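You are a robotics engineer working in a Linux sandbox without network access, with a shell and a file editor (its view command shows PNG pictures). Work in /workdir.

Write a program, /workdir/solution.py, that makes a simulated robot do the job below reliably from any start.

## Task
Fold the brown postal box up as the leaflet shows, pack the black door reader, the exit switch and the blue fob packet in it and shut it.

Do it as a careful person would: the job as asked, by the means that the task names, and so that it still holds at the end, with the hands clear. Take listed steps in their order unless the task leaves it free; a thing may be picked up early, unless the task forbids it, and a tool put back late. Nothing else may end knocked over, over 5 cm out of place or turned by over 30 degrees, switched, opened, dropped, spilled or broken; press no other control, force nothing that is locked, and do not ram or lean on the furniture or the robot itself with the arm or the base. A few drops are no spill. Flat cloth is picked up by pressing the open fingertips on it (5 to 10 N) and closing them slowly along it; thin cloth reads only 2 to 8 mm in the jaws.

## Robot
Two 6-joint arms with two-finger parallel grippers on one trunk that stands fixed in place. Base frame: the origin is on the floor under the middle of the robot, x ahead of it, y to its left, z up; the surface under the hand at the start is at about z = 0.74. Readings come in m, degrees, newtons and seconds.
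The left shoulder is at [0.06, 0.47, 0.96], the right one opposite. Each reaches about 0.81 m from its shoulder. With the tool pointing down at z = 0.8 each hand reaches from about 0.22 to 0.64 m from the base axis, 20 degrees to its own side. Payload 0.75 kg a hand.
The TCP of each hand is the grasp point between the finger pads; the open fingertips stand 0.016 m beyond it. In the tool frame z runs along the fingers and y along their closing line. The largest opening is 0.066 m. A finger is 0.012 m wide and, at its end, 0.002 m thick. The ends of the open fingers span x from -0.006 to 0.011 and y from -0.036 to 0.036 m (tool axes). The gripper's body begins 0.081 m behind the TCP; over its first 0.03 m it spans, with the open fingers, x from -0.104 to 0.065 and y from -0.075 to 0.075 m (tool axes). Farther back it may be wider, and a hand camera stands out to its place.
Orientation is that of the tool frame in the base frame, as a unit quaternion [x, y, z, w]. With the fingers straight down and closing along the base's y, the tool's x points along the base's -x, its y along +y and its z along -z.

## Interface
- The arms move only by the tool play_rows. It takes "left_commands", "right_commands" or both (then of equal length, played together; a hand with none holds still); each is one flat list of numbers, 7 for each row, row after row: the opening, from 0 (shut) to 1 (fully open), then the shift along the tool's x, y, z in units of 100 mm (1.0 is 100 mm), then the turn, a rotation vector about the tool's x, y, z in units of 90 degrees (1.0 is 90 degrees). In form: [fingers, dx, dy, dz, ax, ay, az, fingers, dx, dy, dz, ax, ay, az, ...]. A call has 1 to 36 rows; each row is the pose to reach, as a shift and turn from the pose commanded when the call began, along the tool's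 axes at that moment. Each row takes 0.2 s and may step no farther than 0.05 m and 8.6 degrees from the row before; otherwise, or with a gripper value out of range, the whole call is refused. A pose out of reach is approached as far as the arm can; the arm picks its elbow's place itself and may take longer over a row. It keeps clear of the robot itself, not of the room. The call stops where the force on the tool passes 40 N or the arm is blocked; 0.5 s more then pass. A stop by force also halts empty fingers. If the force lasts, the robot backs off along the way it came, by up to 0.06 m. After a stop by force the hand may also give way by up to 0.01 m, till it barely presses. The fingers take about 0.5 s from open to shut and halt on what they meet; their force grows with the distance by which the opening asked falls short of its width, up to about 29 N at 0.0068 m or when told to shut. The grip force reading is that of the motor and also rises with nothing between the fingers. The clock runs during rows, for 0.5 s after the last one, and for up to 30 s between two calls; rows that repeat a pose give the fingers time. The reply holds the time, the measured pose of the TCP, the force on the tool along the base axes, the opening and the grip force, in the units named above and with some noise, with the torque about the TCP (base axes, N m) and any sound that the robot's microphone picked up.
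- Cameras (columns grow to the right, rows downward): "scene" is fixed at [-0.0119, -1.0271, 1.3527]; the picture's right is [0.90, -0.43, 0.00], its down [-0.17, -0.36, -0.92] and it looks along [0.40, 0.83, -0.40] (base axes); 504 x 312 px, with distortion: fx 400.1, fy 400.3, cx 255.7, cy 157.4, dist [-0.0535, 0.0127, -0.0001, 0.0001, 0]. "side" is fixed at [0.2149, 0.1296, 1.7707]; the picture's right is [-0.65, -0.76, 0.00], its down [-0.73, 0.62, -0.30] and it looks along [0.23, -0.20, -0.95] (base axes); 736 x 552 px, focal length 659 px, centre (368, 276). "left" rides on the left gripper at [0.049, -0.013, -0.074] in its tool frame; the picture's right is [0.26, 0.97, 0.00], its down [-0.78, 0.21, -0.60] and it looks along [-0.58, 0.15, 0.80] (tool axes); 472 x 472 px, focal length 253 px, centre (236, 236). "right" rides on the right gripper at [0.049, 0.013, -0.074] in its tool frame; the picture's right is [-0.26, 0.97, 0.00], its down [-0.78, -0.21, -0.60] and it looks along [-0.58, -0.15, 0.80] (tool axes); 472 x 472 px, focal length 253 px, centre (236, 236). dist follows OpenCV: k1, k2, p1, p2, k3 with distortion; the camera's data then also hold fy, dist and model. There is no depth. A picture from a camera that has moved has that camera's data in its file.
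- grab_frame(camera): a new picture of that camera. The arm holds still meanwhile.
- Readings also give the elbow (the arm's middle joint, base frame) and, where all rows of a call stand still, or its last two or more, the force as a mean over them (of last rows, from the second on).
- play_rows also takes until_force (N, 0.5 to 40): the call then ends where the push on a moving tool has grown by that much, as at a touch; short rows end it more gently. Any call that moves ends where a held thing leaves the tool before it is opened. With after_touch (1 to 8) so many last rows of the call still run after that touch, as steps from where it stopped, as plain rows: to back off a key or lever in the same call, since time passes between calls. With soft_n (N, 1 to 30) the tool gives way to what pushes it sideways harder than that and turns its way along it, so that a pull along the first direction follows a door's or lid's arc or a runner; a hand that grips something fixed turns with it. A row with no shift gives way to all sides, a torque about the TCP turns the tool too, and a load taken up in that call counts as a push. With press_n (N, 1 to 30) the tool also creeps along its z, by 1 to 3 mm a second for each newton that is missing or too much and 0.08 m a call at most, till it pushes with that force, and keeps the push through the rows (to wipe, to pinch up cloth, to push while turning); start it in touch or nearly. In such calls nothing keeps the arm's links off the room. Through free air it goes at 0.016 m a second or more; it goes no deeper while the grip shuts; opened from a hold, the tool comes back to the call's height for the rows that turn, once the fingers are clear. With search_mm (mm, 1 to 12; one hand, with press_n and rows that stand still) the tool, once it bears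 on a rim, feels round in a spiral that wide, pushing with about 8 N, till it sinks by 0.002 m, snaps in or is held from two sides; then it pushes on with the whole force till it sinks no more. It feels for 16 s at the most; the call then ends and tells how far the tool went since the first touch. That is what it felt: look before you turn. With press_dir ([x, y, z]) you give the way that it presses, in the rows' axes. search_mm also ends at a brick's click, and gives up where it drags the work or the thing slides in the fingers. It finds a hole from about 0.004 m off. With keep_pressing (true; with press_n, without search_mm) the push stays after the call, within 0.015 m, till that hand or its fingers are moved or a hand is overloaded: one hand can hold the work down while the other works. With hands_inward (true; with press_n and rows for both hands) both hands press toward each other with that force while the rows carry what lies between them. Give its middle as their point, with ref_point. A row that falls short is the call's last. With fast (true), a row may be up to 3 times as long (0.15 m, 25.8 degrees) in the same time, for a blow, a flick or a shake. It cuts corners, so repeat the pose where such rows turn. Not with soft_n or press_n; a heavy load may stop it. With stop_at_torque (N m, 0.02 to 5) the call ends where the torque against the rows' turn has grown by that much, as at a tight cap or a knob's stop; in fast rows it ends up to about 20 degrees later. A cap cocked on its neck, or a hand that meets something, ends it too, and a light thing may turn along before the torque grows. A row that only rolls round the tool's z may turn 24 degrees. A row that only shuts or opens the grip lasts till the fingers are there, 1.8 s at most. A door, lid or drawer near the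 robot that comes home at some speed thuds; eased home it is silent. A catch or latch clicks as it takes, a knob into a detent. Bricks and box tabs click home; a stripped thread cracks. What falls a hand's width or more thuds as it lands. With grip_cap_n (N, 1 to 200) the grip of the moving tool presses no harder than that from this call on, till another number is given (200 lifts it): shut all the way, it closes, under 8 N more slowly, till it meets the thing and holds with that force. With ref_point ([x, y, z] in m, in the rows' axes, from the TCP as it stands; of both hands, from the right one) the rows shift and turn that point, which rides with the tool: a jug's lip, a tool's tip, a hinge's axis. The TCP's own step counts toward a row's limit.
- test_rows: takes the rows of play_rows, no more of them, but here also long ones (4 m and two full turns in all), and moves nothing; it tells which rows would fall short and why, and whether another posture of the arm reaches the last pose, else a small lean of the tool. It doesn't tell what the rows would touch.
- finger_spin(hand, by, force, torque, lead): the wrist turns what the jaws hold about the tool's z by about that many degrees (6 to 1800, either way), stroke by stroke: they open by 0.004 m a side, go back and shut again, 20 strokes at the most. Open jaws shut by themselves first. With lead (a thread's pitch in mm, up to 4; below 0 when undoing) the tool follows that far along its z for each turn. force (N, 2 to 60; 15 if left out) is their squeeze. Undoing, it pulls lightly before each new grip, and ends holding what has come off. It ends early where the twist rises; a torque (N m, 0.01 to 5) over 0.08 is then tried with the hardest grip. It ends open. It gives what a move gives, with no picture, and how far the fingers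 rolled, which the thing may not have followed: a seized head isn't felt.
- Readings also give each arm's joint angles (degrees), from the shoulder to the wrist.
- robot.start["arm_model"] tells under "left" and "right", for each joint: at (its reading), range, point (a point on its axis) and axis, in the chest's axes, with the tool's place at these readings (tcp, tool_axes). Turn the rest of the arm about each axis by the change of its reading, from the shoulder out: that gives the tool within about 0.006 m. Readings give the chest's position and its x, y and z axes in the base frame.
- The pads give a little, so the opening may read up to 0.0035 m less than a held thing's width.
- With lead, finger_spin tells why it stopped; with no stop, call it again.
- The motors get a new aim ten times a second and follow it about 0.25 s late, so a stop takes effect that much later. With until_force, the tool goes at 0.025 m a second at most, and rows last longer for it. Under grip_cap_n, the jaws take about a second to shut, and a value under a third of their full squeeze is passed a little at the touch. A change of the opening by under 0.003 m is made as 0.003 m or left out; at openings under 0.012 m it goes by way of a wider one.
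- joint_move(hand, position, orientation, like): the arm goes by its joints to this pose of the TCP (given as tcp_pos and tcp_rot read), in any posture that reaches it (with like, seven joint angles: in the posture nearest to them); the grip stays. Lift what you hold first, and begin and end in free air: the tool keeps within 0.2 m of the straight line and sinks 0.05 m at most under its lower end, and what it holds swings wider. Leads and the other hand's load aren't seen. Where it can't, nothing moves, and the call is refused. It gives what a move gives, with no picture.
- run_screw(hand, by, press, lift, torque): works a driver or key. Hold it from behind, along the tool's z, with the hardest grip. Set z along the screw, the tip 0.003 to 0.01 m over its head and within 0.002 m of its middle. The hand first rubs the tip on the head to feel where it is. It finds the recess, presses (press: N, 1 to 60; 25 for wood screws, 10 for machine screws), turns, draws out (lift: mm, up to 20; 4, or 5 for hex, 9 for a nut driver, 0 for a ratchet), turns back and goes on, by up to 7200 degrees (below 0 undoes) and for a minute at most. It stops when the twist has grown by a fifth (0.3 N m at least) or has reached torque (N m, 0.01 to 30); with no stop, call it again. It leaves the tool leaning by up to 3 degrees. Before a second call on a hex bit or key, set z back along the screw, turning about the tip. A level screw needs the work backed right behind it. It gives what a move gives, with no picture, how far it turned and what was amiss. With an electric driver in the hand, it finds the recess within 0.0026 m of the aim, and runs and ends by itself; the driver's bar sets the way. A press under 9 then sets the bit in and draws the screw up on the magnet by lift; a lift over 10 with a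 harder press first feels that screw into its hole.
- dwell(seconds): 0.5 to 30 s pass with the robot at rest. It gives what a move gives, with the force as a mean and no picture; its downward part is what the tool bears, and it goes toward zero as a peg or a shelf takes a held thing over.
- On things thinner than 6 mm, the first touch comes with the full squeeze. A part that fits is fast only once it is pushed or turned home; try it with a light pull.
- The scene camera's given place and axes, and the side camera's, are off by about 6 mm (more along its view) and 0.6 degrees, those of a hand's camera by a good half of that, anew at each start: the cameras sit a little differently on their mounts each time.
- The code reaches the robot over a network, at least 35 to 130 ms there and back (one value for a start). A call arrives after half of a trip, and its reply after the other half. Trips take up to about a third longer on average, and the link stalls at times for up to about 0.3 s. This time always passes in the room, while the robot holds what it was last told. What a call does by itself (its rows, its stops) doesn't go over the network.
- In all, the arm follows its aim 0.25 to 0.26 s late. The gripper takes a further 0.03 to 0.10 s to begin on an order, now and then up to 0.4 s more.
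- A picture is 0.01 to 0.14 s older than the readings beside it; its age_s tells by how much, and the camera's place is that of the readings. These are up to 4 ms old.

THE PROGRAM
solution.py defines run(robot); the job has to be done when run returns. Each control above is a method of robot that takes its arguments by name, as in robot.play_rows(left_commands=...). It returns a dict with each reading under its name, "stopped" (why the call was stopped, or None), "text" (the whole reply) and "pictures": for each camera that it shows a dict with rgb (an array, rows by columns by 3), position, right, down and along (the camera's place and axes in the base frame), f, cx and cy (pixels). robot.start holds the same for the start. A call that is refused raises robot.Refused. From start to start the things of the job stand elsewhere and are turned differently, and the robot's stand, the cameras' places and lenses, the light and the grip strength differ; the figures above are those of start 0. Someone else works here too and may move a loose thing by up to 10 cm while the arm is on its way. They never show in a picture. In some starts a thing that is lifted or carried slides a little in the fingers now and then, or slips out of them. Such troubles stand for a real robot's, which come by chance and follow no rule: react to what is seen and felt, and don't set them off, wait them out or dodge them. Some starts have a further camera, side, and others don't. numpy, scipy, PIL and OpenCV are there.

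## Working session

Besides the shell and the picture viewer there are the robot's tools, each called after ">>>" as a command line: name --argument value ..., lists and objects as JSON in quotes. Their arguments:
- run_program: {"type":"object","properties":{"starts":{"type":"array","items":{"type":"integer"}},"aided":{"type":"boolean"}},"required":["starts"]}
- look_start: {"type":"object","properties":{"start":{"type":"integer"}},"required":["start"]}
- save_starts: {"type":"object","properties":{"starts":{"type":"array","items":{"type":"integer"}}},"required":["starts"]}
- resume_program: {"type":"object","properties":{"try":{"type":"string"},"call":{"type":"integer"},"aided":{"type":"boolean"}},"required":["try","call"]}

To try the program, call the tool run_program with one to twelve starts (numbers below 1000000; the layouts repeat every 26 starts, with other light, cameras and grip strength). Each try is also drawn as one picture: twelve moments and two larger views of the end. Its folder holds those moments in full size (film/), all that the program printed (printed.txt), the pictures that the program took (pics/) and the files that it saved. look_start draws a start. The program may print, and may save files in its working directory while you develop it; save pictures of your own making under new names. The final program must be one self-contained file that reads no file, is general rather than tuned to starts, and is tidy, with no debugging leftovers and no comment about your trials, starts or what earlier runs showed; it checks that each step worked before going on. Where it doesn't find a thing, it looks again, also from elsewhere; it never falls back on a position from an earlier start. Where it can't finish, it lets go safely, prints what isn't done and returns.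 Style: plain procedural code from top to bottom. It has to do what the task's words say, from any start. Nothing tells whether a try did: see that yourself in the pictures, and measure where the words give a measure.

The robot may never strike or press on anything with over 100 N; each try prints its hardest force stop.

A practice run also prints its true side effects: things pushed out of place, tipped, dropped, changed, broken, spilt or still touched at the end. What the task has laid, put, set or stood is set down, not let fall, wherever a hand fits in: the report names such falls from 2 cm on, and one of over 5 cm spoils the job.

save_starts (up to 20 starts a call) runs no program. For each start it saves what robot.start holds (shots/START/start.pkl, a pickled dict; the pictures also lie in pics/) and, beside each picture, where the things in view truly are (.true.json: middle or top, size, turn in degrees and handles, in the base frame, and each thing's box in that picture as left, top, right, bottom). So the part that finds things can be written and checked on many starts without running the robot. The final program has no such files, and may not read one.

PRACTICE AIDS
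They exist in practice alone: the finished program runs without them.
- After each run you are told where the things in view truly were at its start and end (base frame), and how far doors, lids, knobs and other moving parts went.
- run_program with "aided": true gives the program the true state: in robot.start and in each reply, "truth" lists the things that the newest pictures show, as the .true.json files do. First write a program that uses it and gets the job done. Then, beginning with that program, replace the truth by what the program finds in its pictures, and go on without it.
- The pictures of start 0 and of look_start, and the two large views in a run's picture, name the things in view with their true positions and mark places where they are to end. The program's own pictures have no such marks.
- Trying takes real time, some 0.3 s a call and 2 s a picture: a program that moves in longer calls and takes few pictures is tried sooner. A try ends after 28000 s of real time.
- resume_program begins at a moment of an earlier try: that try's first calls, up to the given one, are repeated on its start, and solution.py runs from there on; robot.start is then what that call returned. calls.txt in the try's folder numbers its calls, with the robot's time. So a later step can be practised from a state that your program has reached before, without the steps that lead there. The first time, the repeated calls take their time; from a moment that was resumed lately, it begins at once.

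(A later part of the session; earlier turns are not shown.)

```bash
cd /workdir && cat src/a_base.py src/b_arm.py src/c_move.py
```

```text
import re
from types import SimpleNamespace

import cv2
import numpy as np
from scipy.spatial.transform import Rotation

HANDS = ('left', 'right')
JOINTS = [0, 1, 3, 4, 5, 6]
DOWN = np.diag([-1.0, 1.0, -1.0])
MM = 0.001
TABLE = 0.74
CARD = 3 * MM
JAWS = 0.066

job = SimpleNamespace(carrying=False)
arms = {}


class Trouble(Exception):
    """A step of the job could not be done."""


# ---------------------------------------------------------------- geometry

def turn(vector):
    return cv2.Rodrigues(np.array(vector, float))[0]


def rotvec(R):
    return Rotation.from_matrix(R).as_rotvec()


def rot(axis, degrees):
    return turn(np.eye(3)['xyz'.index(axis)] * np.radians(degrees))


def frame(p=(0, 0, 0), R=np.eye(3)):
    T = np.eye(4)
    T[:3, :3], T[:3, 3] = R, p
    return T


def inv(T):
    return frame(-T[:3, :3].T @ T[:3, 3], T[:3, :3].T)


def apply(T, points):
    return np.asarray(points, float) @ T[:3, :3].T + T[:3, 3]


def nudge(twist):
    return frame(twist[:3], turn(twist[3:]))


def twist_of(T):
    return np.r_[T[:3, 3], rotvec(T[:3, :3])]


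def hinge(point, axis, radians):
    R = turn(np.asarray(axis, float) * radians)
    return frame(point - R @ point, R)


def blend(A, B, share):
    R = A[:3, :3] @ turn(share * rotvec(A[:3, :3].T @ B[:3, :3]))
    return frame(A[:3, 3] + share * (B[:3, 3] - A[:3, 3]), R)


def unit(v):
    v = np.asarray(v, float)
    return v / np.linalg.norm(v, axis=-1, keepdims=True)


def squared_up(R):
    u, _, v = np.linalg.svd(R)
    return u @ v


def cross(a, b):
    return a[..., [1, 2, 0]] * b[..., [2, 0, 1]] - a[..., [2, 0, 1]] * b[..., [1, 2, 0]]


# ---------------------------------------------------------------- arms

def set_up_arms(start):
    for hand in HANDS:
        model, chest = start['arm_model'][hand], np.array(start['chest position'])
        arms[hand] = SimpleNamespace(
            at=np.radians(model['at'])[JOINTS], limits=np.radians(model['range'])[JOINTS],
            points=np.array(model['point'])[JOINTS] + chest, axes=unit(np.array(model['axis'])[JOINTS]),
            tool=frame(model['tcp'] + chest, squared_up(np.transpose(model['tool_axes']))),
            offsets=np.zeros(6), mount=np.zeros(6), grip=start[hand + '_grip_width'] / JAWS, bias=np.zeros(6),
            astray=False, gain=1 / 140)
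    take_readings(start)
    for arm in arms.values():
        aim_at_reading(arm)


def forward(arm, q):
    """Tool pose and Jacobian at these joint angles."""
    T, points, axes = np.eye(4), np.empty((6, 3)), np.empty((6, 3))
    for j in range(6):
        points[j], axes[j] = apply(T, arm.points[j]), T[:3, :3] @ arm.axes[j]
        T = T @ hinge(arm.points[j], arm.axes[j], q[j] - arm.at[j])
    T = T @ arm.tool
    return T, np.vstack([cross(axes, T[:3, 3] - points).T, axes.T])


def solve(arm, T, q):
    """Joint angles near q that give the pose T, and the error that is left."""
    for _ in range(25):
        reached, J = forward(arm, q)
        error = np.r_[T[:3, 3] - reached[:3, 3], rotvec(T[:3, :3] @ reached[:3, :3].T)]
        if np.abs(error).max() < 2e-5:
            break
        step = np.linalg.solve(J.T @ J + 1e-6 * np.eye(6), J.T @ error)
        q = q + step * min(1, 0.4 / np.abs(step).max())
    return q, np.abs(error).max()


def take_readings(reply):
    job.reply = reply
    for hand, arm in arms.items():
        arm.read = frame(reply[hand + '_tcp_pos'], Rotation.from_quat(reply[hand + '_tcp_rot']).as_matrix())
        arm.q = np.radians(reply[hand + '_joint angles'])[JOINTS]
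        reached, J = forward(arm, arm.q)
        arm.q[:3] += np.linalg.solve(J[:3, :3], arm.read[:3, 3] - reached[:3, 3])
        arm.pose = forward(arm, arm.q + arm.offsets)[0]
        arm.width = reply[hand + '_grip_width']
        arm.force = np.array(reply[hand + '_wrist_force'])

DEADBAND = np.radians([0.33, 0.6, 0.35, 0.12, 0.12, 0.12])
STIFFNESS = np.array([62.0, 180.0, 220.0, 60.0, 100.0, 15.0])


def command_for(arm, q, push):
    """The joint command that brings a soft joint with friction to q while the tool pushes with a force."""
    moving = np.abs(q - arm.turned_at) > np.radians(0.08)
    arm.heading = np.where(moving, np.sign(q - arm.turned_at), arm.heading)
    arm.turned_at = np.where(moving, q, arm.turned_at)
    load = forward(arm, q)[1].T @ push / STIFFNESS if np.any(push) else 0
    return np.clip(q + arm.bias + DEADBAND * arm.heading + load, arm.limits[:, 0] + 0.01, arm.limits[:, 1] - 0.01)


def way(T=None, grip=None, push=None):
    """A waypoint: true tool pose, opening in m and the force to push with. What is left out stays."""
    return SimpleNamespace(T=T, grip=grip, push=None if push is None else np.r_[push, 0, 0, 0][:6])


def leaned_in(arm, T):
    """The pose, leaned about the TCP as far as it takes for the wrist to be within the arm's reach."""
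    wrist = apply(T, [0, 0, -0.2]) - arm.points[1]
    axis, excess = cross(T[:3, 2], unit(wrist)), np.clip(np.linalg.norm(wrist) - 0.59, 0, 0.04)
    return frame(T[:3, 3], turn(axis * excess / (0.2 * axis @ axis + 1e-3)) @ T[:3, :3])


def plan_rows(paths, step):
    rows = {hand: [] for hand in paths}
    for i in range(max(len(path) for path in paths.values())):
        legs, count = {}, 1
        for hand, path in paths.items():
            arm, goal = arms[hand], path[min(i, len(path) - 1)]
            legs[hand] = [(arm.aim, arm.aim if goal.T is None else goal.T),
                          (arm.grip, arm.grip if goal.grip is None else goal.grip / JAWS),
                          (arm.push, arm.push if goal.push is None else np.array(goal.push, float))]
            change = twist_of(inv(arm.aim) @ legs[hand][0][1])
            count = max(count, np.linalg.norm(change[:3]) / step,
                        np.degrees(np.linalg.norm(change[3:])) / min(6, step * 600),
                        np.linalg.norm(arm.push - legs[hand][2][1]) / 3)
        count = int(np.ceil(count - 1e-6))
        for hand, (poses, grips, pushes) in legs.items():
            arm = arms[hand]
            for share in np.arange(1, count + 1) / count:
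                arm.aim = leaned_in(arm, blend(*poses, share))
                arm.grip = grips[0] + share * (grips[1] - grips[0])
                arm.push = pushes[0] + share * (pushes[1] - pushes[0])
                q, error = solve(arm, arm.aim, arm.aim_q + arm.offsets)
                if error > 1e-3:
                    raise Trouble(f'the {hand} hand cannot reach {arm.aim[:3, 3].round(3)}')
                arm.aim_q = q - arm.offsets
                rows[hand].append((forward(arm, command_for(arm, arm.aim_q, arm.push))[0], arm.grip))
    return rows


def send(rows, **options):
    """Plays rows of (commanded pose, opening), split so that they keep within the limits of a call."""
    fine = {hand: [] for hand in rows}
    last = {hand: arms[hand].sent for hand in rows}
    for i in range(len(next(iter(rows.values())))):
        changes = [twist_of(inv(last[hand]) @ rows[hand][i][0]) for hand in rows]
        count = 1 + int(max(max(np.linalg.norm(c[:3]) / 0.045, np.linalg.norm(c[3:]) / 0.135) for c in changes))
        for hand in rows:
            T, grip = rows[hand][i]
            fine[hand] += [(blend(last[hand], T, (k + 1) / count), grip) for k in range(count)]
            last[hand] = T
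    while next(iter(fine.values())):
        count = min(36, len(next(iter(fine.values()))))
        for hand in fine:
            turns = [np.linalg.norm(twist_of(inv(arms[hand].sent) @ T)[3:]) for T, _ in fine[hand][:count]]
            count = next((k for k, angle in enumerate(turns) if angle > 2), count)
        commands = {}
        for hand in fine:
            flat, back = [], inv(arms[hand].sent)
            for T, grip in fine[hand][:count]:
                change = twist_of(back @ T)
                flat += [np.clip(grip, 0, 1), *change[:3] * 10, *change[3:] / (np.pi / 2)]
            commands[hand + '_commands'] = [float(v) for v in flat]
            arms[hand].sent = T
        take_readings(job.robot.play_rows(**commands, **options))
        for hand, arm in arms.items():
            arm.astray |= f'{hand} hand out of reach' in job.reply['text']
        stop = job.reply['stopped'] or ''
        if 'left the tool' in stop and not job.carrying:
            row = int(re.search(r'row (\d+)', stop)[1])
            return carry_on({hand: steps[min(row, len(steps) - 1):] for hand, steps in fine.items()}, options)
        if stop:
            reply = job.reply
            for hand in fine:
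                aim_at_reading(arms[hand])
            if any(np.any(arm.push) for arm in arms.values()):
                carry_on({hand: [(arms[hand].sent, arms[hand].grip)] for hand in fine}, {})
            job.reply = reply
            return
        fine = {hand: steps[count:] for hand, steps in fine.items()}


def carry_on(rows, options):
    """A stop sets both arms' commands to where they stand. This goes on, and gives the idle arm its push back."""
    count = len(next(iter(rows.values())))
    rows = {hand: rows.get(hand, [(arm.sent, arm.grip)] * count) for hand, arm in arms.items()}
    for arm in arms.values():
        arm.sent = arm.read
    send(rows, **options)


def aim_at_reading(arm):
    arm.sent, arm.aim, arm.aim_q, arm.turned_at = arm.read, arm.pose, arm.q.copy(), arm.q.copy()
    arm.heading, arm.push = np.zeros(6), np.zeros(6)


def reset_command(hand):
    """In free air: sets the arm's command anew, after the robot has cut one short."""
    arm, T = arms[hand], arms[hand].read
    take_readings(job.robot.joint_move(hand=hand, position=T[:3, 3].tolist(), like=job.reply[hand + '_joint angles'],
                                       orientation=Rotation.from_matrix(T[:3, :3]).as_quat().tolist()))
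    aim_at_reading(arm)
    arm.sent, arm.astray, arm.bias = T, False, np.zeros(6)


def move(step=0.03, rest=0, options=None, **paths):
    """Moves one hand or both through their waypoints, in step."""
    paths = {hand: path if isinstance(path, list) else [path] for hand, path in paths.items()}
    rows = plan_rows(paths, step)
    send({hand: steps + steps[-1:] * rest for hand, steps in rows.items()}, **(options or {}))


def miss(hand):
    arm = arms[hand]
    return np.r_[arm.aim[:3, 3] - arm.pose[:3, 3], rotvec(arm.aim[:3, :3] @ arm.pose[:3, :3].T)]


def learn(hand, gain=0.7, free=()):
    """Takes the hand's miss into its joint bias, except along the directions left free."""
    arm, error = arms[hand], miss(hand)
    for direction in free:
        error[:3] -= unit(direction) * (error[:3] @ unit(direction))
    J = forward(arm, arm.q + arm.offsets)[1]
    change = np.linalg.solve(J.T @ J + 1e-5 * np.eye(6), J.T @ error)
    arm.bias = np.clip(arm.bias + gain * change, -0.1, 0.1)
    arm.heading = np.where(np.abs(change) > np.radians(0.1), np.sign(change), arm.heading)
    return np.linalg.norm(error[:3]) + 0.03 * np.linalg.norm(error[3:])


def settle(*hands, within=1.3 * MM, tries=4, free=()):
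    """Corrects the command until the hands stand where they are meant to."""
    for _ in range(tries):
        off = []
        for hand in hands:
            arm = arms[hand]
            before = arm.bias, arm.heading
            if learn(hand, free=free) > within:
                off.append(hand)
            else:
                arm.bias, arm.heading = before
        if not off:
            return True
        move(**{hand: way() for hand in off})
    return False
```

```bash
cd /workdir && cat src/d_see.py src/e_box.py src/f_find.py
```

```text
# ---------------------------------------------------------------- pictures

TABLE_GREEN = np.array([0.79, 1.0, 0.8], np.float32)


def shot_of(picture, hand):
    """A hand camera's picture, white-balanced on the table and NaN on the hands, with what tells where it was taken."""
    arm, rgb = arms[hand], picture['rgb'].astype(np.float32)
    red, green, blue = rgb[::3, ::3].reshape(-1, 3).T
    table = (green > 1.1 * red) & (green > 1.05 * blue) & (green > 70)
    if table.sum() > 1000:
        arm.gain = TABLE_GREEN / np.median([red[table], green[table], blue[table]], 1)
    rgb = cv2.GaussianBlur(rgb * arm.gain, (0, 0), 0.7)
    given = frame(picture['position'], squared_up(np.transpose([picture['right'], picture['down'], picture['along']])))
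    shot = SimpleNamespace(rgb=rgb, light=rgb.max(2), hand=hand, f=picture['f'], centre=np.array([picture['cx'], picture['cy']]),
                           q=arm.q.copy(), width=arm.width, on_tool=inv(forward(arm, arm.q)[0]) @ given)
    back = inv(camera_of(shot))
    hands = [(back @ T, body) for name, each in arms.items() for T, body in hand_solids(each, name != hand)]
    shot.rgb[cv2.dilate(silhouette(shot, hands, 1), np.ones((13, 13))) > 0] = np.nan
    return shot


def look(hand):
    return shot_of(job.robot.grab_frame(camera=hand)['pictures'][hand], hand)


def camera_of(shot):
    arm = arms[shot.hand]
    return forward(arm, shot.q + arm.offsets)[0] @ shot.on_tool @ nudge(arm.mount)


def pixels(shot, points):
    """Pixel places of points given in the camera's axes."""
    return shot.centre + shot.f * points[..., :2] / np.maximum(points[..., 2:], 1e-3)


def sample(image, places):
    """The image's values at these pixel places; NaN outside it."""
    flat = np.clip(places - 0.5, -9, 9999).astype(np.float32).reshape(-1, 2)
    grid = np.vstack([flat, np.zeros((-len(flat) % 512 + 512, 2), np.float32)]).reshape(-1, 512, 2)
    values = cv2.remap(image, grid[..., 0], grid[..., 1], cv2.INTER_LINEAR, borderValue=np.nan)
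    return values.ravel()[:len(flat)].reshape(places.shape[:-1])


def warmth(shot):
    """About 0.27 on card, under 0.1 on grey things and 0 on the table."""
    red, blue = shot.rgb[..., 0], shot.rgb[..., 2]
    return (red - blue) / (red + blue + 0.1)


# ---------------------------------------------------------------- fitting solids to pictures

def solid(corners, edges, spacing=4):
    """A convex solid (mm): its corners, and points along its edges, each with a neighbour on the same edge."""
    corners, pairs = np.array(corners, float), []
    for a, b in corners[np.array(edges)]:
        length = np.linalg.norm(b - a)
        for s in np.linspace(2.5, length - 2.5, int(length / spacing) * (length > 10)):
            pairs.append([a + (b - a) * s / length, a + (b - a) * (s + 1) / length])
    return SimpleNamespace(corners=corners * MM, points=np.array(pairs) * MM)


def slab(outline, thickness):
    n = len(outline)
    edges = [(i + k, (i + 1) % n + k) for i in range(n) for k in (0, n)] + [(i, i + n) for i in range(n)]
    return solid([(x, y, z) for z in (0, thickness) for x, y in outline], edges)


def silhouette(shot, solids, scale):
    """A mask of the (pose in the camera's axes, solid) pairs, at this scale of the picture."""
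    mask = np.zeros((np.array(shot.rgb.shape[:2]) * scale).astype(int), np.float32)
    for T, body in solids:
        corners = apply(T, body.corners)
        ahead, behind = corners[corners[:, 2] > 0.02], corners[corners[:, 2] <= 0.02]
        if len(ahead):
            share = (ahead[:, None, 2:] - 0.02) / (ahead[:, None, 2:] - behind[:, 2:])
            corners = np.vstack([ahead, *(ahead[:, None] + share * (behind - ahead[:, None]))])
            hull = cv2.convexHull(((pixels(shot, corners) * scale - 0.5) * 16).astype(np.int32))
            cv2.fillConvexPoly(mask, hull, 1, shift=4)
    return mask


def edge_pixels(shot, solids):
    return pixels(shot, np.vstack([apply(T, body.points) for T, body in solids]))


def outline_of(shot, solids, reach):
    """Which edge points lie on the silhouette's rim, with their pixel places and outward normals."""
    mask, pairs = silhouette(shot, solids, 2), edge_pixels(shot, solids)
    at, normal = pairs[:, 0], unit((pairs[:, 1] - pairs[:, 0])[:, ::-1] * [1, -1] + 1e-9)
    normal *= np.where(sample(mask, 2 * (at + 1.5 * normal)) < 0.5, 1, -1)[:, None]
    covered = [sample(mask, 2 * (at + d * normal)) for d in (-1.5, 0.9, 2 + reach / 2, 2 + reach)]
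    rim = np.flatnonzero((covered[0] > 0.5) & (covered[1] < 0.5) & ~(covered[2] > 0.5) & ~(covered[3] > 0.5))
    return rim, at[rim], normal[rim]


def find_steps(image, at, normal, reach):
    """Along each normal, the offset at which the image falls most, and by how much."""
    steps = np.arange(-reach - 1.5, reach + 1.6, 0.5)
    values = sample(image, at[:, None] + steps[None, :, None] * normal[:, None])
    fall, steps = np.nan_to_num(values[:, :-4] - values[:, 4:]), steps[2:-2]
    best = 1 + np.argmax((fall * (1 - 0.3 * np.abs(steps) / reach))[:, 1:-1], 1)
    a, b, c = (fall[np.arange(len(best)), best + k] for k in (-1, 0, 1))
    offset = steps[best] + 0.5 * np.clip(0.5 * (a - c) / np.minimum(a - 2 * b + c, -1e-9), -1, 1)
    return offset, np.where((a > 0) & (c > 0), b, 0)


def fit_edges(views, values, spread, reaches, least):
    """Moves the solids' rims onto the steps in the pictures. A view is (shot, image, solids for the values).
    Gives the values, their information matrix and the number of edge points that fit."""
    first, spread = values, np.array(spread, float)
    for reach in reaches:
        rates, offsets, scale = [], [], 0.5 + reach / 8
        for shot, image, solids_at in views:
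            rim, at, normal = outline_of(shot, solids_at(values), reach)
            offset, strength = find_steps(image, at, normal, reach)
            moved = [edge_pixels(shot, solids_at(values + step))[rim, 0] for step in np.diag(spread) / 100]
            rates.append(100 * ((moved - at) * normal).sum(2).T[strength > least] / scale)
            offsets.append(offset[strength > least] / scale)
        J, offset, step = np.vstack(rates), np.concatenate(offsets), np.zeros(len(values))
        for share in (4, 2, 1.5, 1, 1, 1):
            weight = 1 / (1 + ((offset - J @ step) / share) ** 2) ** 2
            information = (J.T * weight) @ J
            step = np.linalg.solve(information + np.eye(len(values)), (J.T * weight) @ offset + (first - values) / spread)
        values = values + step * spread
    return values, information / np.outer(spread, spread), int((weight > 0.3).sum())


def fit_area(views, values, scans):
    """Moves the solids so that they cover the most of the pictures' likeness, one value at a time.
    A scan is (which value, the changes to try, the cost of a unit of change)."""
    small = [cv2.resize(np.nan_to_num(image), None, fx=0.5, fy=0.5, interpolation=cv2.INTER_AREA) for _, image, _ in views]
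    for index, changes, cost in scans:
        trials = values + np.outer(changes, np.eye(len(values))[index])
        scores = [sum((silhouette(shot, solids_at(trial), 0.5) * image).sum()
                      for (shot, _, solids_at), image in zip(views, small)) for trial in trials]
        values = trials[np.argmax(scores - cost * np.abs(changes))]
    return values


def place_scans(*steps):
    """Scans for x, y and turn, from coarse to fine steps (mm)."""
    return [(i, np.arange(-3, 4) * step * MM * (5 if i == 2 else 1), 1) for step in steps for i in range(3)]


# ---------------------------------------------------------------- the box (mm on the flat blank)
# The box's frame lies under the middle of its base, with the front wall toward +y and the lid toward -y.

X, Y, Z = np.eye(3)


def both_halves(half):
    return half + [(-x, y) for x, y in half[::-1]]


PANELS = {  # panel: parent, middle of its crease, direction in which it reaches out, outline
    'base': (None, (0, 0), Z, both_halves([(91.5, 81.5), (91.5, -81.5)])),
    'front wall': ('base', (0, 81.5), Y, both_halves([(92.5, 129), (92.5, 81.5)])),
    'wall top': ('front wall', (0, 129), Y, both_halves([(88.5, 136), (88.5, 129)])),
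    'inner wall': ('wall top', (0, 136), Y, both_halves([(35, 186), (65, 186), (67, 183), (86, 183), (88.5, 136)])),
    'back wall': ('base', (0, -81.5), -Y, both_halves([(91, -81.5), (91, -130)])),
    'lid': ('back wall', (0, -130), -Y, both_halves([(87, -130), (87, -283)])),
    'lid flap': ('lid', (0, -283), -Y, both_halves([(82, -283), (71, -322)]))}
for side, s in (('far', 1), ('near', -1)):
    for name, parent, middle, out, outline in (
            ('side', 'base', (91.5, 0), s * X, [(91.5, 78.5), (139.5, 78.5), (139.5, -78.5), (91.5, -78.5)]),
            ('front ear', side + ' side', (116.5, 78.5), Y, [(94.4, 78.5), (94.4, 138.5), (127, 138.5), (138, 118), (138, 78.5)]),
            ('back ear', side + ' side', (116.5, -78.5), -Y, [(94.4, -78.5), (94.4, -133.5), (127, -133.5), (138, -113), (138, -78.5)]),
            ('wing', 'lid', (87, -208), s * X, [(87, -135), (98, -139), (110, -150), (120, -165), (127.5, -180), (127.5, -260.5), (87, -275)])):
        PANELS[f'{side} {name}'] = (parent, (s * middle[0], middle[1]), out, [(s * x, y) for x, y in outline])
SLABS = {panel: slab(outline, 3) for panel, (_, _, _, outline) in PANELS.items()}


def folded(angles):
    """For each panel, what takes its points from the flat blank to where these fold angles (degrees) put them."""
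    poses = {None: np.eye(4)}
    for panel, (parent, middle, out, _) in PANELS.items():
        poses[panel] = poses[parent] @ hinge(np.array([*middle, 1.5]) * MM, cross(out, Z), np.radians(angles.get(panel, 0)))
    return poses


def box_solids(T, angles):
    poses = folded(angles)
    return [(T @ poses[panel], body) for panel, body in SLABS.items()]


def standing(x, y, yaw, z=TABLE):
    return frame([x, y, z], turn([0, 0, yaw]))


def place_of(T):
    return np.array([T[0, 3], T[1, 3], np.arctan2(T[1, 0], T[0, 0])])


# ---------------------------------------------------------------- finding the hands, the box and the goods

def finger(mirror, length):
    tips = np.array([[8.1, 0.8, 18.4], [-1.9, 0.45, 17.4]])
    ridges = np.array([[0.21, 0.42, -1], [-0.35, 0.09, -1], [0.21, 0.09, -1], [-0.35, 0.42, -1]])
    corners = np.vstack([tips, np.vstack([tips, tips]) + length * ridges])
    return solid(corners * [1, mirror, 1], [(0, 1), (0, 2), (1, 3)], 1.5)


TIPS, FINGERS = ({mirror: finger(mirror, length) for mirror in (1, -1)} for length in (25, 75))
PALM = slab(both_halves([(100, 75), (100, -75)]), -220)


def hand_solids(arm, whole):
    fingers = [(arm.pose @ frame([0, mirror * arm.width / 2, 0]), body) for mirror, body in FINGERS.items()]
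    return fingers + [(arm.pose @ frame([-0.015, 0, -0.05]), PALM)] * whole


def sight_fingers(shot):
    """Where the camera sits on the tool, by the open fingertips in its picture."""
    def solids_at(mount):
        return [(inv(shot.on_tool @ nudge(mount)) @ frame([0, mirror * shot.width / 2, 0]), body) for mirror, body in TIPS.items()]

    view = shot, -np.minimum(shot.light, 1.1), solids_at
    return fit_edges([view], arms[shot.hand].mount, [0.004] * 3 + [0.007] * 3, (20, 12, 6, 3, 2), 0.15)


def sight_blank(shot, reaches):
    """Where the camera stands in the flat blank's frame."""
    camera = inv(job.box) @ camera_of(shot)
    view = shot, shot.rgb[..., 0] - shot.rgb[..., 2], lambda twist: box_solids(inv(camera @ nudge(twist)), {})
    twist, information, count = fit_edges([view], np.zeros(6), np.repeat([0.001, 0.004], 3) * reaches[0], reaches, 0.1)
    return camera @ nudge(twist), information, count


def root_of(information, noise):
    """Square root of an information matrix after this much more noise."""
    blurred = np.linalg.solve(np.eye(6) + information @ np.diag(np.repeat(noise, 3) ** 2), information)
    values, vectors = np.linalg.eigh((blurred + blurred.T) / 2)
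    return (vectors * np.sqrt(np.maximum(values, 0))).T


def fit_arms(sights, mounts):
    """Fits the joints' zero errors, the hand cameras' mounts and the blank's place to all sights of it."""
    spread = np.tile([0.02, 0.015, 0.015, 0.04, 0.04, 0.05] + [0.003] * 3 + [0.005] * 3, 2)

    def errors(values):
        job.box = standing(*values[24:])
        for arm, part in zip(arms.values(), values[:24].reshape(2, 12)):
            arm.offsets, arm.mount = part[:6], part[6:]
        parts = [root @ twist_of(inv(job.box @ camera) @ camera_of(shot)) for shot, camera, root in sights]
        parts += [root @ (arms[hand].mount - mount) for hand, mount, root in mounts]
        return np.concatenate([values[:24] / spread, *parts])

    values = np.concatenate([np.r_[arm.offsets, arm.mount] for arm in arms.values()] + [place_of(job.box)])
    for _ in range(3):
        error = errors(values)
        J = np.transpose([(errors(values + step) - error) / 1e-6 for step in 1e-6 * np.eye(27)])
        weight = np.r_[np.ones(24), 1 / (1 + (error[24:] / max(3, 3 * np.median(np.abs(error[24:])))) ** 2)]
        values = values - np.linalg.solve((J.T * weight) @ J + np.eye(27), (J.T * weight) @ error)
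    error = errors(values)
    take_readings(job.reply)
    for arm in arms.values():
        arm.aim = forward(arm, arm.aim_q + arm.offsets)[0]
    return np.sqrt(np.mean(error[24:] ** 2))


AGREED = 0.72


def card_likeness(shot):
    likeness = np.clip((warmth(shot) - 0.18) / 0.05, -1, 1)
    return cv2.dilate(np.nan_to_num(likeness, nan=-1), np.ones((3, 3))) + 0 * likeness


def fit_box(shots, expected, steps, guess=()):
    """Fits the box's place and fold angles to pictures; panels with an expected angle are sought at any angle.
    Gives the place, the angles and the share of the outline that agrees with the pictures."""
    angles = {**job.angles, **dict(guess), **expected}
    panels = [panel for panel in PANELS if panel in expected or abs(angles.get(panel, 0)) > 4]

    def views(image_of):
        return [(shot, image_of(shot), lambda values, back=inv(camera_of(shot)): box_solids(
            back @ standing(*values[:3]), {**angles, **dict(zip(panels, values[3:]))})) for shot in shots]

    values = np.r_[place_of(job.box), [angles[panel] for panel in panels]]
    swings = [(3 + panels.index(panel), np.arange(-70 if 'ear' in panel else 0, 161, 5) - angle, 1) for panel, angle in expected.items()]
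    values[:3] = fit_area(views(card_likeness), values, swings + place_scans(*steps))[:3]
    values = fit_area(views(card_likeness), values, swings + place_scans(2))
    spread = [0.003, 0.003, 0.02] + [3 if panel in expected else 0.4 for panel in panels]
    values = fit_edges(views(warmth), values, spread, (6, 4, 3, 2), 0.05)[0]
    falls = []
    for shot, image, solids_at in views(warmth):
        _, at, normal = outline_of(shot, solids_at(values), 4)
        falls += list(sample(image, at - 4 * normal) - sample(image, at + 4 * normal))
    seen, right = np.isfinite(falls).sum(), (np.array(falls) > 0.08).sum()
    job.quality = right, right / max(seen, 1)
    return standing(*values[:3]), {**angles, **dict(zip(panels, values[3:]))}, right / max(seen, 56)


GOODS = {'door reader': (90, 44, 18), 'exit switch': (70, 44, 18), 'fob packet': (70, 45, 17)}
GRID = 2 * MM


def from_above(shot, image, middle, reach):
    """The image laid on the level plane through a point, this far round it, and the places of its cells."""
    steps = np.arange(-reach, reach, GRID)
    cells = middle + np.stack(np.broadcast_arrays(steps[:, None], steps, 0), -1)
    return sample(image, pixels(shot, apply(inv(camera_of(shot)), cells))), cells


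def ramp(values, zero, one):
    return np.clip((values - zero) / (one - zero), 0, 1)


def closed(image, size):
    """The image with its lows filled in where they are at most this many cells wide."""
    return cv2.morphologyEx(np.nan_to_num(image), cv2.MORPH_CLOSE, np.ones((size + 1, size + 1))) + 0 * image


def marks_of(name, yaw, red, green, blue):
    """What tells one of the goods at this turn: (feature, weight, where round its middle, the feature's value where unseen)."""
    (length, width, _), back = GOODS[name], turn([0, 0, -yaw])[:2, :2]
    u, v = np.tensordot(back, np.mgrid[-33:34, -33:34] * GRID / MM, 1)
    out, tint = np.maximum(np.abs(u) - length / 2, np.abs(v) - width / 2), (red - green) / (red + green + 0.1)
    if name == 'exit switch':
        button, steel = np.hypot(u - 13, v), ramp(np.abs(tint - 0.025), 0.1, 0.075)
        ink = ramp(green / (closed(green, 4) + 0.01), 0.96, 0.8)
        along, across = np.abs(np.tensordot(back, np.gradient(np.log(red + 0.1)), 1))
        rim = ramp(np.abs(out), 3, 0)
        return [(ramp(tint, -0.04, -0.18), 0.7, ramp(button, 13, 10), 0.3),
                (1 - steel, -0.7, ramp(button, 13, 16) * ramp(out, -1, -4), 0.3),
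                (ink * steel, 0.35, ramp(np.abs(u + 18), 13, 10) * ramp(np.abs(v), 6, 2), 0),
                (ink, -0.5, ramp(np.abs(v), 6, 9) * ramp(out, -3, -6) * (u < 0), 0),
                (ramp(across - 2 * along, 0, 0.06), 0.35, rim * (np.abs(u) < length / 2 - 3), 0.2),
                (ramp(along - 2 * across, 0, 0.06), 0.2, rim * (np.abs(v) < width / 2 - 3), 0.2)]
    black = ramp(np.abs(tint - 0.01), 0.075, 0.05) * ramp(green, 0.85, 0.45)
    colour = closed(black if name == 'door reader' else ramp((blue - red) / (blue + red + 0.1), 0.1, 0.25), 6)
    return [(colour, 1, ramp(out, 1, -2) * ramp(out, -12, -8), 0.3), (colour, -1, ramp(out, 0, 6) * ramp(out, 12, 10), 0.3)]


def find_good(shot, name, near, within):
    """The pose of one of the goods if it lies at the height of a point and this near to it, else None."""
    face = near + Z * GOODS[name][2] * MM * (1 if name == 'exit switch' else 0.75)
    planes, (cells, *_) = zip(*(from_above(shot, shot.rgb[..., k].copy(), face, within + 0.06) for k in range(3)))
    yaws = np.radians(np.arange(0, 360 if name == 'exit switch' else 180, 6))
    scores = [sum(weight * cv2.filter2D(np.nan_to_num(feature, nan=unseen).astype(np.float32), -1, where / where.sum())
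                  for feature, weight, where, unseen in marks_of(name, yaw, *planes)) for yaw in yaws]
    scores = np.array(scores) * (np.abs(cells - face).max(2) < within)
    best = np.unravel_index(scores.argmax(), scores.shape)
    job.quality = scores[best], 0
    if scores[best] < 0.5:
        return None
    weights = np.maximum(scores - scores[best] + 0.04, 0) * (np.linalg.norm(cells - cells[best[1:]], axis=2) < 0.02)
    x, y, _ = np.tensordot(weights.sum(0), cells) / weights.sum()
    return standing(x, y, np.angle(weights.sum((1, 2)) @ np.exp(2j * yaws)) / 2, near[2])
```

```bash
cd /workdir && cat src/g_moves.py
```

```text
# ---------------------------------------------------------------- moves round the box (mm, in the box's frame)

CORNER = np.array([8.5, 0, 16.6])
WIDE = JAWS / MM


def heading(degrees, lean=0):
    """The tool's axes when its tips lean toward this heading, with the closing line level."""
    return rot('z', degrees) @ rot('y', -lean) @ DOWN


def placed(point, R, finger=0, width=WIDE):
    """The tool pose that puts one fingertip (1 or -1; 0 for the middle between them) at a point."""
    return job.box @ frame((point - R @ (CORNER + [0, finger * width / 2, 0])) * MM, R)


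def raised(T, height):
    return frame([0, 0, height * MM]) @ T


def backed(T, distance):
    return T @ frame([0, 0, -distance * MM])


def pose_of(panel, angles):
    return folded({**job.angles, **angles})[panel]


def on_panel(panel, point, angles):
    return apply(pose_of(panel, angles), np.array(point, float) * MM) / MM


def fingertip(hand, finger):
    arm = arms[hand]
    return apply(inv(job.box) @ arm.pose, (CORNER + [0, finger * arm.width / MM / 2, 0]) * MM) / MM


def wrench(T, *loads):
    """The force and torque at the TCP that make up these (point, force) pairs."""
    total = np.zeros(6)
    for point, force in loads:
        force = job.box[:3, :3] @ force
        total += np.r_[force, cross(apply(job.box, point * MM) - T[:3, 3], force)]
    return total


def within_reach(arm, T):
    wrist = apply(T, [0, 0, -0.2]) - arm.points[1]
    return frame(unit(wrist) * min(0, 0.578 - np.linalg.norm(wrist))) @ T


def travel(hand, T, grip=None):
    """Lifts the hand above the box, carries it over with the wrist unwound and lowers it to T."""
    arm = arms[hand]
    top = max(apply(pose, body.corners)[:, 2].max() for pose, body in box_solids(job.box, job.angles))
    level = max(top, TABLE + 0.03) + 0.05
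    first, last = (within_reach(arm, raised(pose, max(0, level - pose[2, 3]) / MM)) for pose in (arm.aim, T))
    if arm.astray:
        move(**{hand: way(first)})
        reset_command(hand)
    start = end = solve(arm, first, arm.aim_q + arm.offsets)[0]
    for share in np.linspace(0.1, 1, 10):
        end = solve(arm, blend(first, last, share), end)[0]
    if np.cos(end[3]) < -0.3:
        end = end * [1, 1, 1, 1, -1, 1] + [0, 0, 0, np.pi, 0, np.pi]
    end = (end + np.pi) % (2 * np.pi) - np.pi
    path = [frame(blend(first, last, share)[:3, 3], forward(arm, start + share * (end - start))[0][:3, :3])
            for share in np.linspace(0, 1, 2 + int(np.abs(end - start).max()))]
    move(**{hand: [way(first)] + [way(pose, grip) for pose in path[1:]] + [way(T)]}, step=0.04)


def release(hand, height=40):
    """Takes the push off and lifts the hand."""
    arm = arms[hand]
    move(**{hand: [way(push=[0, 0, 0]), way(raised(arm.aim, 6)), way(raised(arm.aim, height))]}, step=0.012)


def park(hand):
    travel(hand, frame([0.33, 0.36 if hand == 'left' else -0.33, 0.97], DOWN), JAWS)


def wait(seconds):
    take_readings(job.robot.dwell(seconds=seconds))


def look_from(hand, T):
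    """A picture from this pose of the hand, or from as near to it as the arm reaches."""
    travel(hand, within_reach(arms[hand], T), JAWS)
    move(**{hand: way()})
    return look(hand)


def survey(hand, expected=None, steps=(4,), guesses=({},)):
    """Looks at the box from its front (left hand) or from behind its lid, and from farther off if need be.
    Of several guesses at its angles, the one that fits best is taken."""
    expected, shots = expected or {}, []
    middle = 0.35 * sum(PANELS[panel][1][0] for panel in expected) / max(1, len(expected))
    y, R = (115, heading(-90, 5)) if hand == 'left' else (-275, heading(90, 5))
    for x, out, z in ((middle, 1, 185), (-40, 1.15, 240), (40, 1.15, 240)):
        shots = shots[-1:] + [look_from(hand, placed(np.array([x, y * out, z + (job.angles['back wall'] > 25) * 40]), R))]
        place, angles, share = max((fit_box(shots, expected, steps, guess) for guess in guesses), key=lambda fit: fit[2])
        if share > AGREED:
            job.box, job.angles = place, angles
            return
        steps = (30, 15, 8, 4)
    raise Trouble('the box is not to be seen')


def bear_down(hand, push_for, load, force):
    """Presses down until the wrist reads this force; gives the load that had to be asked for."""
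    for _ in range(3):
        short = force - arms[hand].force[2]
        if abs(short) < 4:
            break
        load = np.clip(load + 0.7 * short, 2, 32)
        move(**{hand: way(push=push_for(load))})
    return load


def pin(hand, x, y, R, force=20, z=3):
    """Holds the card down with the shut fingers."""
    T = placed(np.array([x, y, z]), R)
    travel(hand, raised(T, 10), 0)
    settle(hand, within=3 * MM, tries=2)
    move(**{hand: [way(T), way(push=-10 * Z)]}, step=0.005)
    bear_down(hand, lambda load: -load * Z, 10, force)
    if fingertip(hand, 1)[2] < z - 9:
        raise Trouble(f'the {hand} hand has slipped off the box')


def slide_blank(goal):
    """Slides the blank with a fingertip of each hand on it."""
    spots = {'left': (np.array([-20, 20, 3]), heading(-50, 15)), 'right': (np.array([-20, -230, 3]), heading(40, 15))}
    for hand, spot in spots.items():
        travel(hand, raised(placed(*spot), 10), 0)
    move(**{hand: [way(placed(*spot)), way(push=-4 * Z)] for hand, spot in spots.items()}, step=0.005)
    along = unit(goal[:3, 3] - job.box[:3, 3])
    job.box = frame(along * 5 * MM) @ goal
    move(**{hand: [way(push=5 * along - 4 * Z), way(placed(*spot))] for hand, spot in spots.items()}, step=0.008, rest=2)
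    move(**{hand: [way(push=[0, 0, 0]), way(raised(arms[hand].aim, 15))] for hand in HANDS}, step=0.01)
    job.box = goal
    park('right')


def slide_tray(goal):
    """Slides the box by its front wall."""
    grasp = inv(job.box) @ placed(np.array([-5.5, 78, 22]), DOWN)
    travel('left', raised(job.box @ grasp, 40), 0.03)
    move(left=[way(job.box @ grasp), way(grip=0)], rest=3, step=0.015)
    move(left=way(goal @ grasp), step=0.012)
    settle('left', within=2 * MM, tries=2)
    job.box = goal
    move(left=[way(grip=0.025), way(), way(raised(goal @ grasp, 60))], step=0.02)


def bring_to(x, y, within):
    """Slides the box to where the hands reach it best, if it is not there, and gets them out of the way."""
    for attempt in range(4):
        off = place_of(job.box) - [x, y, 0]
        if np.linalg.norm(off * [1, 1, 0.15]) < (within + 3 * attempt) * MM:
            break
        (slide_tray if job.angles['inner wall'] > 75 else slide_blank)(standing(x, y, 0))
        survey('left', steps=(8, 4))
    else:
        raise Trouble('the box does not slide')
    if attempt:
        park('left')


def spanning(inner, outer, R, finger):
    """The tool pose nearest to the axes R with one fingertip at outer and the other at inner."""
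    axis = cross(R[:, 1], finger * unit(outer - inner))
    return placed((inner + outer) / 2, turn(axis) @ R)


def prise(hand, panel, edge, R, top=34):
    """Bends a flat flap up: one finger holds the card down while the other grips the flap's edge and lifts it.
    Gives the angle up to which the edge stayed between the fingers."""
    arm, (_, middle, out, _) = arms[hand], PANELS[panel]
    finger, length = np.sign(R[:, 1] @ out), np.subtract(edge, middle) @ out[:2] + 3 * (panel == 'inner wall')
    outer = np.array([*edge, -0.5]) + out * 4.5
    inner = outer - out * WIDE + 3.5 * Z
    T, load = spanning(inner, outer, R, finger), 14
    travel(hand, raised(T, 9), JAWS)
    settle(hand)
    move(**{hand: [way(T), way(push=wrench(T, (inner, -load * Z), (outer, -2 * Z)))]}, step=0.004)
    load = bear_down(hand, lambda load: wrench(T, (inner, -load * Z), (outer, -2 * Z)), load, 24)
    rp('press', hand, panel)
    move(**{hand: way(grip=0)}, rest=5, options=dict(grip_cap_n=15))
    rp('squeeze', hand, panel)
    first, inner, span = arm.pose, fingertip(hand, -finger), arm.width / MM
    arm.aim, arm.aim_q, arm.turned_at = first, arm.q.copy(), arm.q.copy()

    def stage(degrees):
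        angle = np.radians(degrees)
        run, rise = span - length * (1 - np.cos(angle)), length * np.sin(angle) - 3
        tilt, width = np.arctan2(rise, run) + 3 / span, np.hypot(run, rise)
        swing = hinge(inner * MM, cross(out, Z), tilt)
        T = job.box @ swing @ frame(out * (width - span) / 2 * MM) @ inv(job.box) @ first
        lift = min(2.5, 12 * angle) * Z - (3 + 13 * tilt) * out
        return way(T, push=wrench(T, (inner, -load * Z), (inner + out * run + Z * rise, lift)))

    reached = 0
    for angles in ([0], [3, 6], np.arange(7.5, 13, 1.5), np.arange(13.5, 19, 1.5), np.arange(20, top + 1, 2)):
        load = np.clip(load + 0.5 * (30 - arm.force[2]), 10, 27)
        move(**{hand: [stage(angle) for angle in angles]}, step=0.006, options=dict(grip_cap_n=15 if reached < 18 else 12))
        rp('lifted %.0f' % load, hand, panel)
        gripping = arm.width > 0.035 and job.reply[hand + '_grasp_force'] > 4 and not job.reply['stopped']
        if not gripping or fingertip(hand, finger)[2] < length * np.radians(angles[-1] - 14):
            break
        reached = angles[-1]
    else:
        wait(3)
    move(**{hand: way(push=arm.push / 4)})
    move(**{hand: way(grip=JAWS)}, rest=1, options=dict(grip_cap_n=200))
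    release(hand)
    return reached


def sweep(hand, panel, edge, R, top, end=None, tilt=20):
    """Folds a bent flap over with the pad of one finger and holds it there till the crease has set."""
    arm, (_, middle, out, _) = arms[hand], PANELS[panel]
    finger, length, shove = np.sign(R[:, 1] @ out), np.subtract(edge, middle) @ out[:2], 7 - tilt / 8

    def stage(angle):
        axes = pose_of(panel, {panel: angle})[:3, :3]
        under = turn(cross(Z, out) * np.radians(np.interp(angle, [30, 80], [tilt, 0])))
        depth = np.interp(angle, [5, 30], [9, max(9, length / 5)])
        tip = on_panel(end or panel, [*edge, 0], {panel: angle}) - depth * (under @ Z if angle < 90 else axes @ out)
        tip[2] = max(tip[2], 2.5)
        push = axes @ (Z * np.interp(angle, [15, 90], [100, 200]) / length - out * np.interp(angle, [30, 70], [shove, 0]))
        return placed(tip, under @ R, finger), job.box[:3, :3] @ push

    start = job.angles[panel]
    T, outward = stage(start)[0], job.box[:3, :3] @ out
    travel(hand, raised(frame(outward * 11 * MM) @ T, 3), JAWS)
    settle(hand, within=2 * MM)
    path = [way(T), way(push=-outward * (shove if start < 45 else 2)), way()]
    path += [way(T, push=push) for T, push in map(stage, np.linspace(start, top, 2 + int((top - start) / 7))[1:])]
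    move(**{hand: path}, step=0.006)
    rp('swept', hand, panel)
    for _ in range(4):
        if top > 135:
            reached = 180 - np.degrees(np.arcsin(min(1, (fingertip(hand, finger)[2] - 1.5) / (length - 11))))
            move(**{hand: way(push=arm.push[:3] - np.clip(0.45 * (top - reached), -5, 5) * (0.3 * outward + Z))})
            rp('firm %d' % reached, hand, panel)
        wait(1.5)
    rp('held', hand, panel)
    back = [stage(angle)[0] for angle in np.linspace(top, 0.6 * (top - 22), 6)]
    clear = frame(outward * 10 * MM) @ back[-1]
    move(**{hand: [way(T, push=[0, 0, 0]) for T in back] + [way(clear), way(raised(clear, 40))]}, step=0.012)


def fold_ear(ear, top=161):
    """Takes an ear between the fingers and turns it in about its crease, far enough for the crease to set."""
    side, (x, y), out, _ = PANELS[ear]
    down, along = -np.sign(x) * X, np.sign(x * y) * Y
    on_ear = frame((np.array([x, y, 1.5]) - 13 * down + 38 * out - 2 * along) * MM,
                   np.transpose([along, cross(down, along), down]))

    def stage(angle, tilt=91):
        return job.box @ pose_of(ear, {side: tilt, ear: angle}) @ on_ear

    first = frame(stage(job.angles[ear], job.angles[side])[:3, 3], stage(job.angles[ear], 93)[:3, :3])
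    travel('left', first @ frame([0, 0, -0.03]), 0.03)
    settle('left', within=3 * MM, tries=1)
    move(left=[way(first), way(grip=4.5 * MM), way()], step=0.008)
    rp('forked', 'left', ear, side)
    move(left=[way(stage(angle)) for angle in np.linspace(job.angles[ear], top, 13)])
    wait(6)
    rp('held', 'left', ear, side)
    back = [stage(angle) for angle in np.linspace(top, 0.62 * (top - 15), 6)]
    move(left=[way(T) for T in back] + [way(grip=0.022), way(), way(back[-1] @ frame([0, 0, -0.04]))], step=0.012)


def crease_wall_top():
    """Pinches the inner wall and turns it about the front wall's upper edge, so that this crease gives first in the roll."""
    def stage(front, tilt):
        return placed(on_panel('front wall', [-6, 128, 1.5], {'front wall': front}), rot('x', tilt) @ DOWN)

    travel('left', backed(stage(60, -25), 70), JAWS)
    move(left=way(stage(60, -25), 0.05), step=0.02)
    settle('left', within=2 * MM, tries=2)
    move(left=way(grip=0), rest=5)
    rp('pinched', 'left', 'front wall', 'wall top', 'inner wall')
    move(left=[way(stage(42, tilt)) for tilt in np.linspace(-20, 38, 7)], step=0.008)
    wait(4)
    rp('creased', 'left', 'front wall', 'wall top', 'inner wall')
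    move(left=[way(stage(50, tilt)) for tilt in (30, 20, 10)] + [way(grip=0.05), way(), way(backed(stage(50, 10), 70))], step=0.015)


def roll_over():
    """Curls the inner wall down over the ears, pinches it to the front wall and drags its tabs into their slots.
    Tells whether they clicked."""
    arm = arms['left']

    def stage(y, z, outer, tilt, push=(0, 0), shut=False):
        R, width = rot('x', -tilt) @ DOWN, min(WIDE, (outer - y) / np.cos(np.radians(tilt)))
        return way(placed(np.array([0, y, z]), R, -1, width) @ frame([0.006, 0, 0]), 0 if shut else width * MM,
                   job.box[:3, :3] @ np.r_[0, push])

    def behind(front):
        return stage(*on_panel('inner wall', [0, 155, 0], {'front wall': front})[1:], 200, 30, [-2, 0])

    def go(path, **options):
        move(left=path, step=0.005, options=options)
        rp('roll', 'left', 'front wall', 'wall top', 'inner wall', 'far side', 'near side', 'far front ear')

    front = job.angles['front wall']
    if job.angles['inner wall'] < 45:
        start = behind(front - 16)
        upright = [behind(angle) for angle in np.linspace(front, 88, 5)] + [stage(66, 63, 105, 30, [-5, -5])]
    else:
        start, upright = stage(78, 68, 200, 30), [stage(52, 68, 112, 30, [-2, 0]), stage(48, 62, 86, 30, [-4, 0])]
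    travel('left', start.T, JAWS)
    settle('left', within=2 * MM, tries=2)
    go(upright + [stage(60, 51, 84, 30, [-2, -8]), stage(60, 44, 83.5, 30, [-2, -7])])
    go([stage(52, 35, 83.5, 20, [-2, -3]), stage(47, 23, 83.5, 8, [-2, -2])])
    for _ in range(3):
        go([stage(52, 15, 85, -2), stage(56, 9.5, 86, -4), stage(62, 9, 86, -4), stage(68, 9, 86, -4)] + [way(grip=0)] * 3)
        go([stage(74, 9, 83 - 0.7 * min(0, tilt), tilt, shut=True) for tilt in (-3, -2, -1, 0, 1, 2, 1, 0)])
        if arm.width < 0.0098:
            break
    go([way()] * 3, grip_cap_n=13)
    clicked = False
    for load in (16, 20, 24, 28, 32):
        if clicked or job.reply['stopped'] or arm.width > 0.012:
            break
        go([way(push=-load * Z), way()])
        clicked = 'click' in job.reply['text']
    if clicked:
        go([way(push=[0, 0, 0]), way(grip=0.02), way()], grip_cap_n=200)
    else:
        go([stage(60, 11, 84, 0), stage(47, 23, 84, 8), stage(42, 45, 100, 20), stage(50, 70, 115, 20)], grip_cap_n=200)
    release('left', 70)
    return clicked


def lift_lid(top=52):
    """Lifts the lid by its near wing till the back crease has set, so that a finger fits under it."""
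    def stage(angle):
        angles = {'back wall': 0.85 * angle, 'lid': 0.15 * angle, 'near wing': job.angles['near wing'] + 5}
        return placed(on_panel('near wing', [-107, -203, 1.5], angles) - [0, 5.5, 6], heading(90))

    travel('right', raised(stage(0), 35), 0.026)
    settle('right', within=2 * MM, tries=2)
    move(right=way(stage(0)), step=0.012)
    move(right=way(grip=0), rest=4, options=dict(grip_cap_n=10))
    move(right=[way(stage(angle)) for angle in np.linspace(4, top, 13)], step=0.012)
    rp('lid up', 'right', 'back wall', 'lid', 'near wing', 'lid flap')
    wait(5)
    move(right=[way(stage(angle)) for angle in np.linspace(top, 22, 6)], step=0.015)
    move(right=[way(grip=0.024), way(), way(raised(stage(22), 45))], options=dict(grip_cap_n=200), step=0.015)


def behind_lid(back, lid, width, x=0):
    """The hand's pose with one finger on the lid's outer face, nearer to its crease the farther it is folded."""
    along = rot('x', min(-back - lid, -45 if width else -68))[:, 1]
    tip = on_panel('lid', [x, -284, 0 if width else -2], {'back wall': back, 'lid': lid}) + (20 + lid * (not width)) * along
    return placed(tip, rot('x', 45) @ DOWN, -1, width)


def get_behind_lid(width, x=0):
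    T = frame(job.box[:3, :3] @ [0, -0.01, -0.006]) @ behind_lid(job.angles['back wall'], job.angles['lid'], width, x)
    travel('right', T @ frame([0, 0, -0.035]), width * MM)
    move(right=way(T), step=0.012)


def swing_back_up():
    get_behind_lid(WIDE)
    path = [(back, 0) for back in np.linspace(job.angles['back wall'], 88, 12)] + [(90, 6), (90, 12)]
    move(right=[way(behind_lid(*angles, WIDE)) for angles in path], step=0.012)
    rp('upright', 'right', 'back wall', 'lid', 'near wing', 'far wing', 'lid flap')
    wait(6)
    move(right=[way(behind_lid(back, 0, WIDE)) for back in np.linspace(90, 48, 6)], step=0.02)
    move(right=way(arms['right'].aim @ frame([0, 0, -0.06])))


def tuck(y, z, tilt=11, push=(0, 0)):
    """A waypoint of the open left hand with one finger over the lid and the other at this place by its flap."""
    return way(placed(np.array([-30, y, z]), rot('x', -tilt) @ DOWN, 1), JAWS, job.box[:3, :3] @ np.r_[0, push])


def swing_lid_over():
    """The right hand swings the lid over and backs the box up; the left takes the lid on and tucks its flap in."""
    pin('left', -55, 77, rot('x', -40) @ DOWN, 13, 51)
    rp('pinned', 'left')
    get_behind_lid(0, 35)
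    path = [behind_lid(back, job.angles['lid'], 0, 35) for back in np.linspace(job.angles['back wall'], 90, 8)]
    path += [behind_lid(90, lid, 0, 35) for lid in np.linspace(job.angles['lid'], 57, 10)[1:]]
    move(right=[way(T) for T in path], step=0.012)
    rp('over', 'right', 'back wall', 'lid', 'near wing', 'far wing', 'lid flap')
    job.angles.update({'back wall': 50, 'lid': 42})
    release('left', 8)
    move(left=[way(placed(np.array([-50, 125, 80]), rot('x', -35) @ DOWN, 1, 0)),
               way(placed(np.array([-40, 125, 160]), rot('x', -20) @ DOWN, 1, 0)), tuck(110, 160), tuck(85, 160)])
    move(left=[tuck(88, 130), tuck(98, 88, push=(0, -2))], step=0.008)
    stop = placed(np.array([20, -86, 38]), rot('x', 45) @ DOWN, 0, 0)
    move(right=[way(T @ frame([0, 0, -back])) for T, back in ((arms['right'].aim, 0.02), (stop, 0.05), (stop, 0.008))])
    settle('right', within=2 * MM, tries=2)
    move(right=[way(stop), way(push=job.box[:3, :3] @ Y * 1.5)], step=0.004)
    for inward in (68, 65, 62):
        move(left=[tuck(84, 80, push=(-2, -2)), tuck(inward, 74, push=(-3, -2))], step=0.004)
        settle('left', within=2.5 * MM, tries=2)
        for y, z in ((inward - 1, 66), (inward + 1, 60), (70, 56)):
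            rp('tuck', 'left', 'back wall', 'lid', 'near wing', 'far wing', 'lid flap')
            if arms['left'].force[2] < 10:
                move(left=tuck(y, z, push=(-3, -2)), step=0.004)
        rp('tucked', 'left', 'back wall', 'lid', 'near wing', 'far wing', 'lid flap')
        if arms['left'].force[2] < 10:
            break
    else:
        raise Trouble('the flap does not go in')
    move(left=tuck(88, 57, push=(0, -1)), right=way(push=[0, 0, 0]), step=0.004)


def press_lid_home():
    move(left=[tuck(92, 60, 0, (0, -2)), tuck(92, 53, 0, (0, -2))], step=0.004)
    for load in range(4, 17, 2):
        if fingertip('left', -1)[2] < 51:
            break
        move(left=way(push=-load * Z))
    wait(8)
    rp('pressed', 'left', 'back wall', 'lid', 'near wing', 'far wing', 'lid flap')
    move(right=way(backed(arms['right'].aim, 60)))
    release('left', 60)
```

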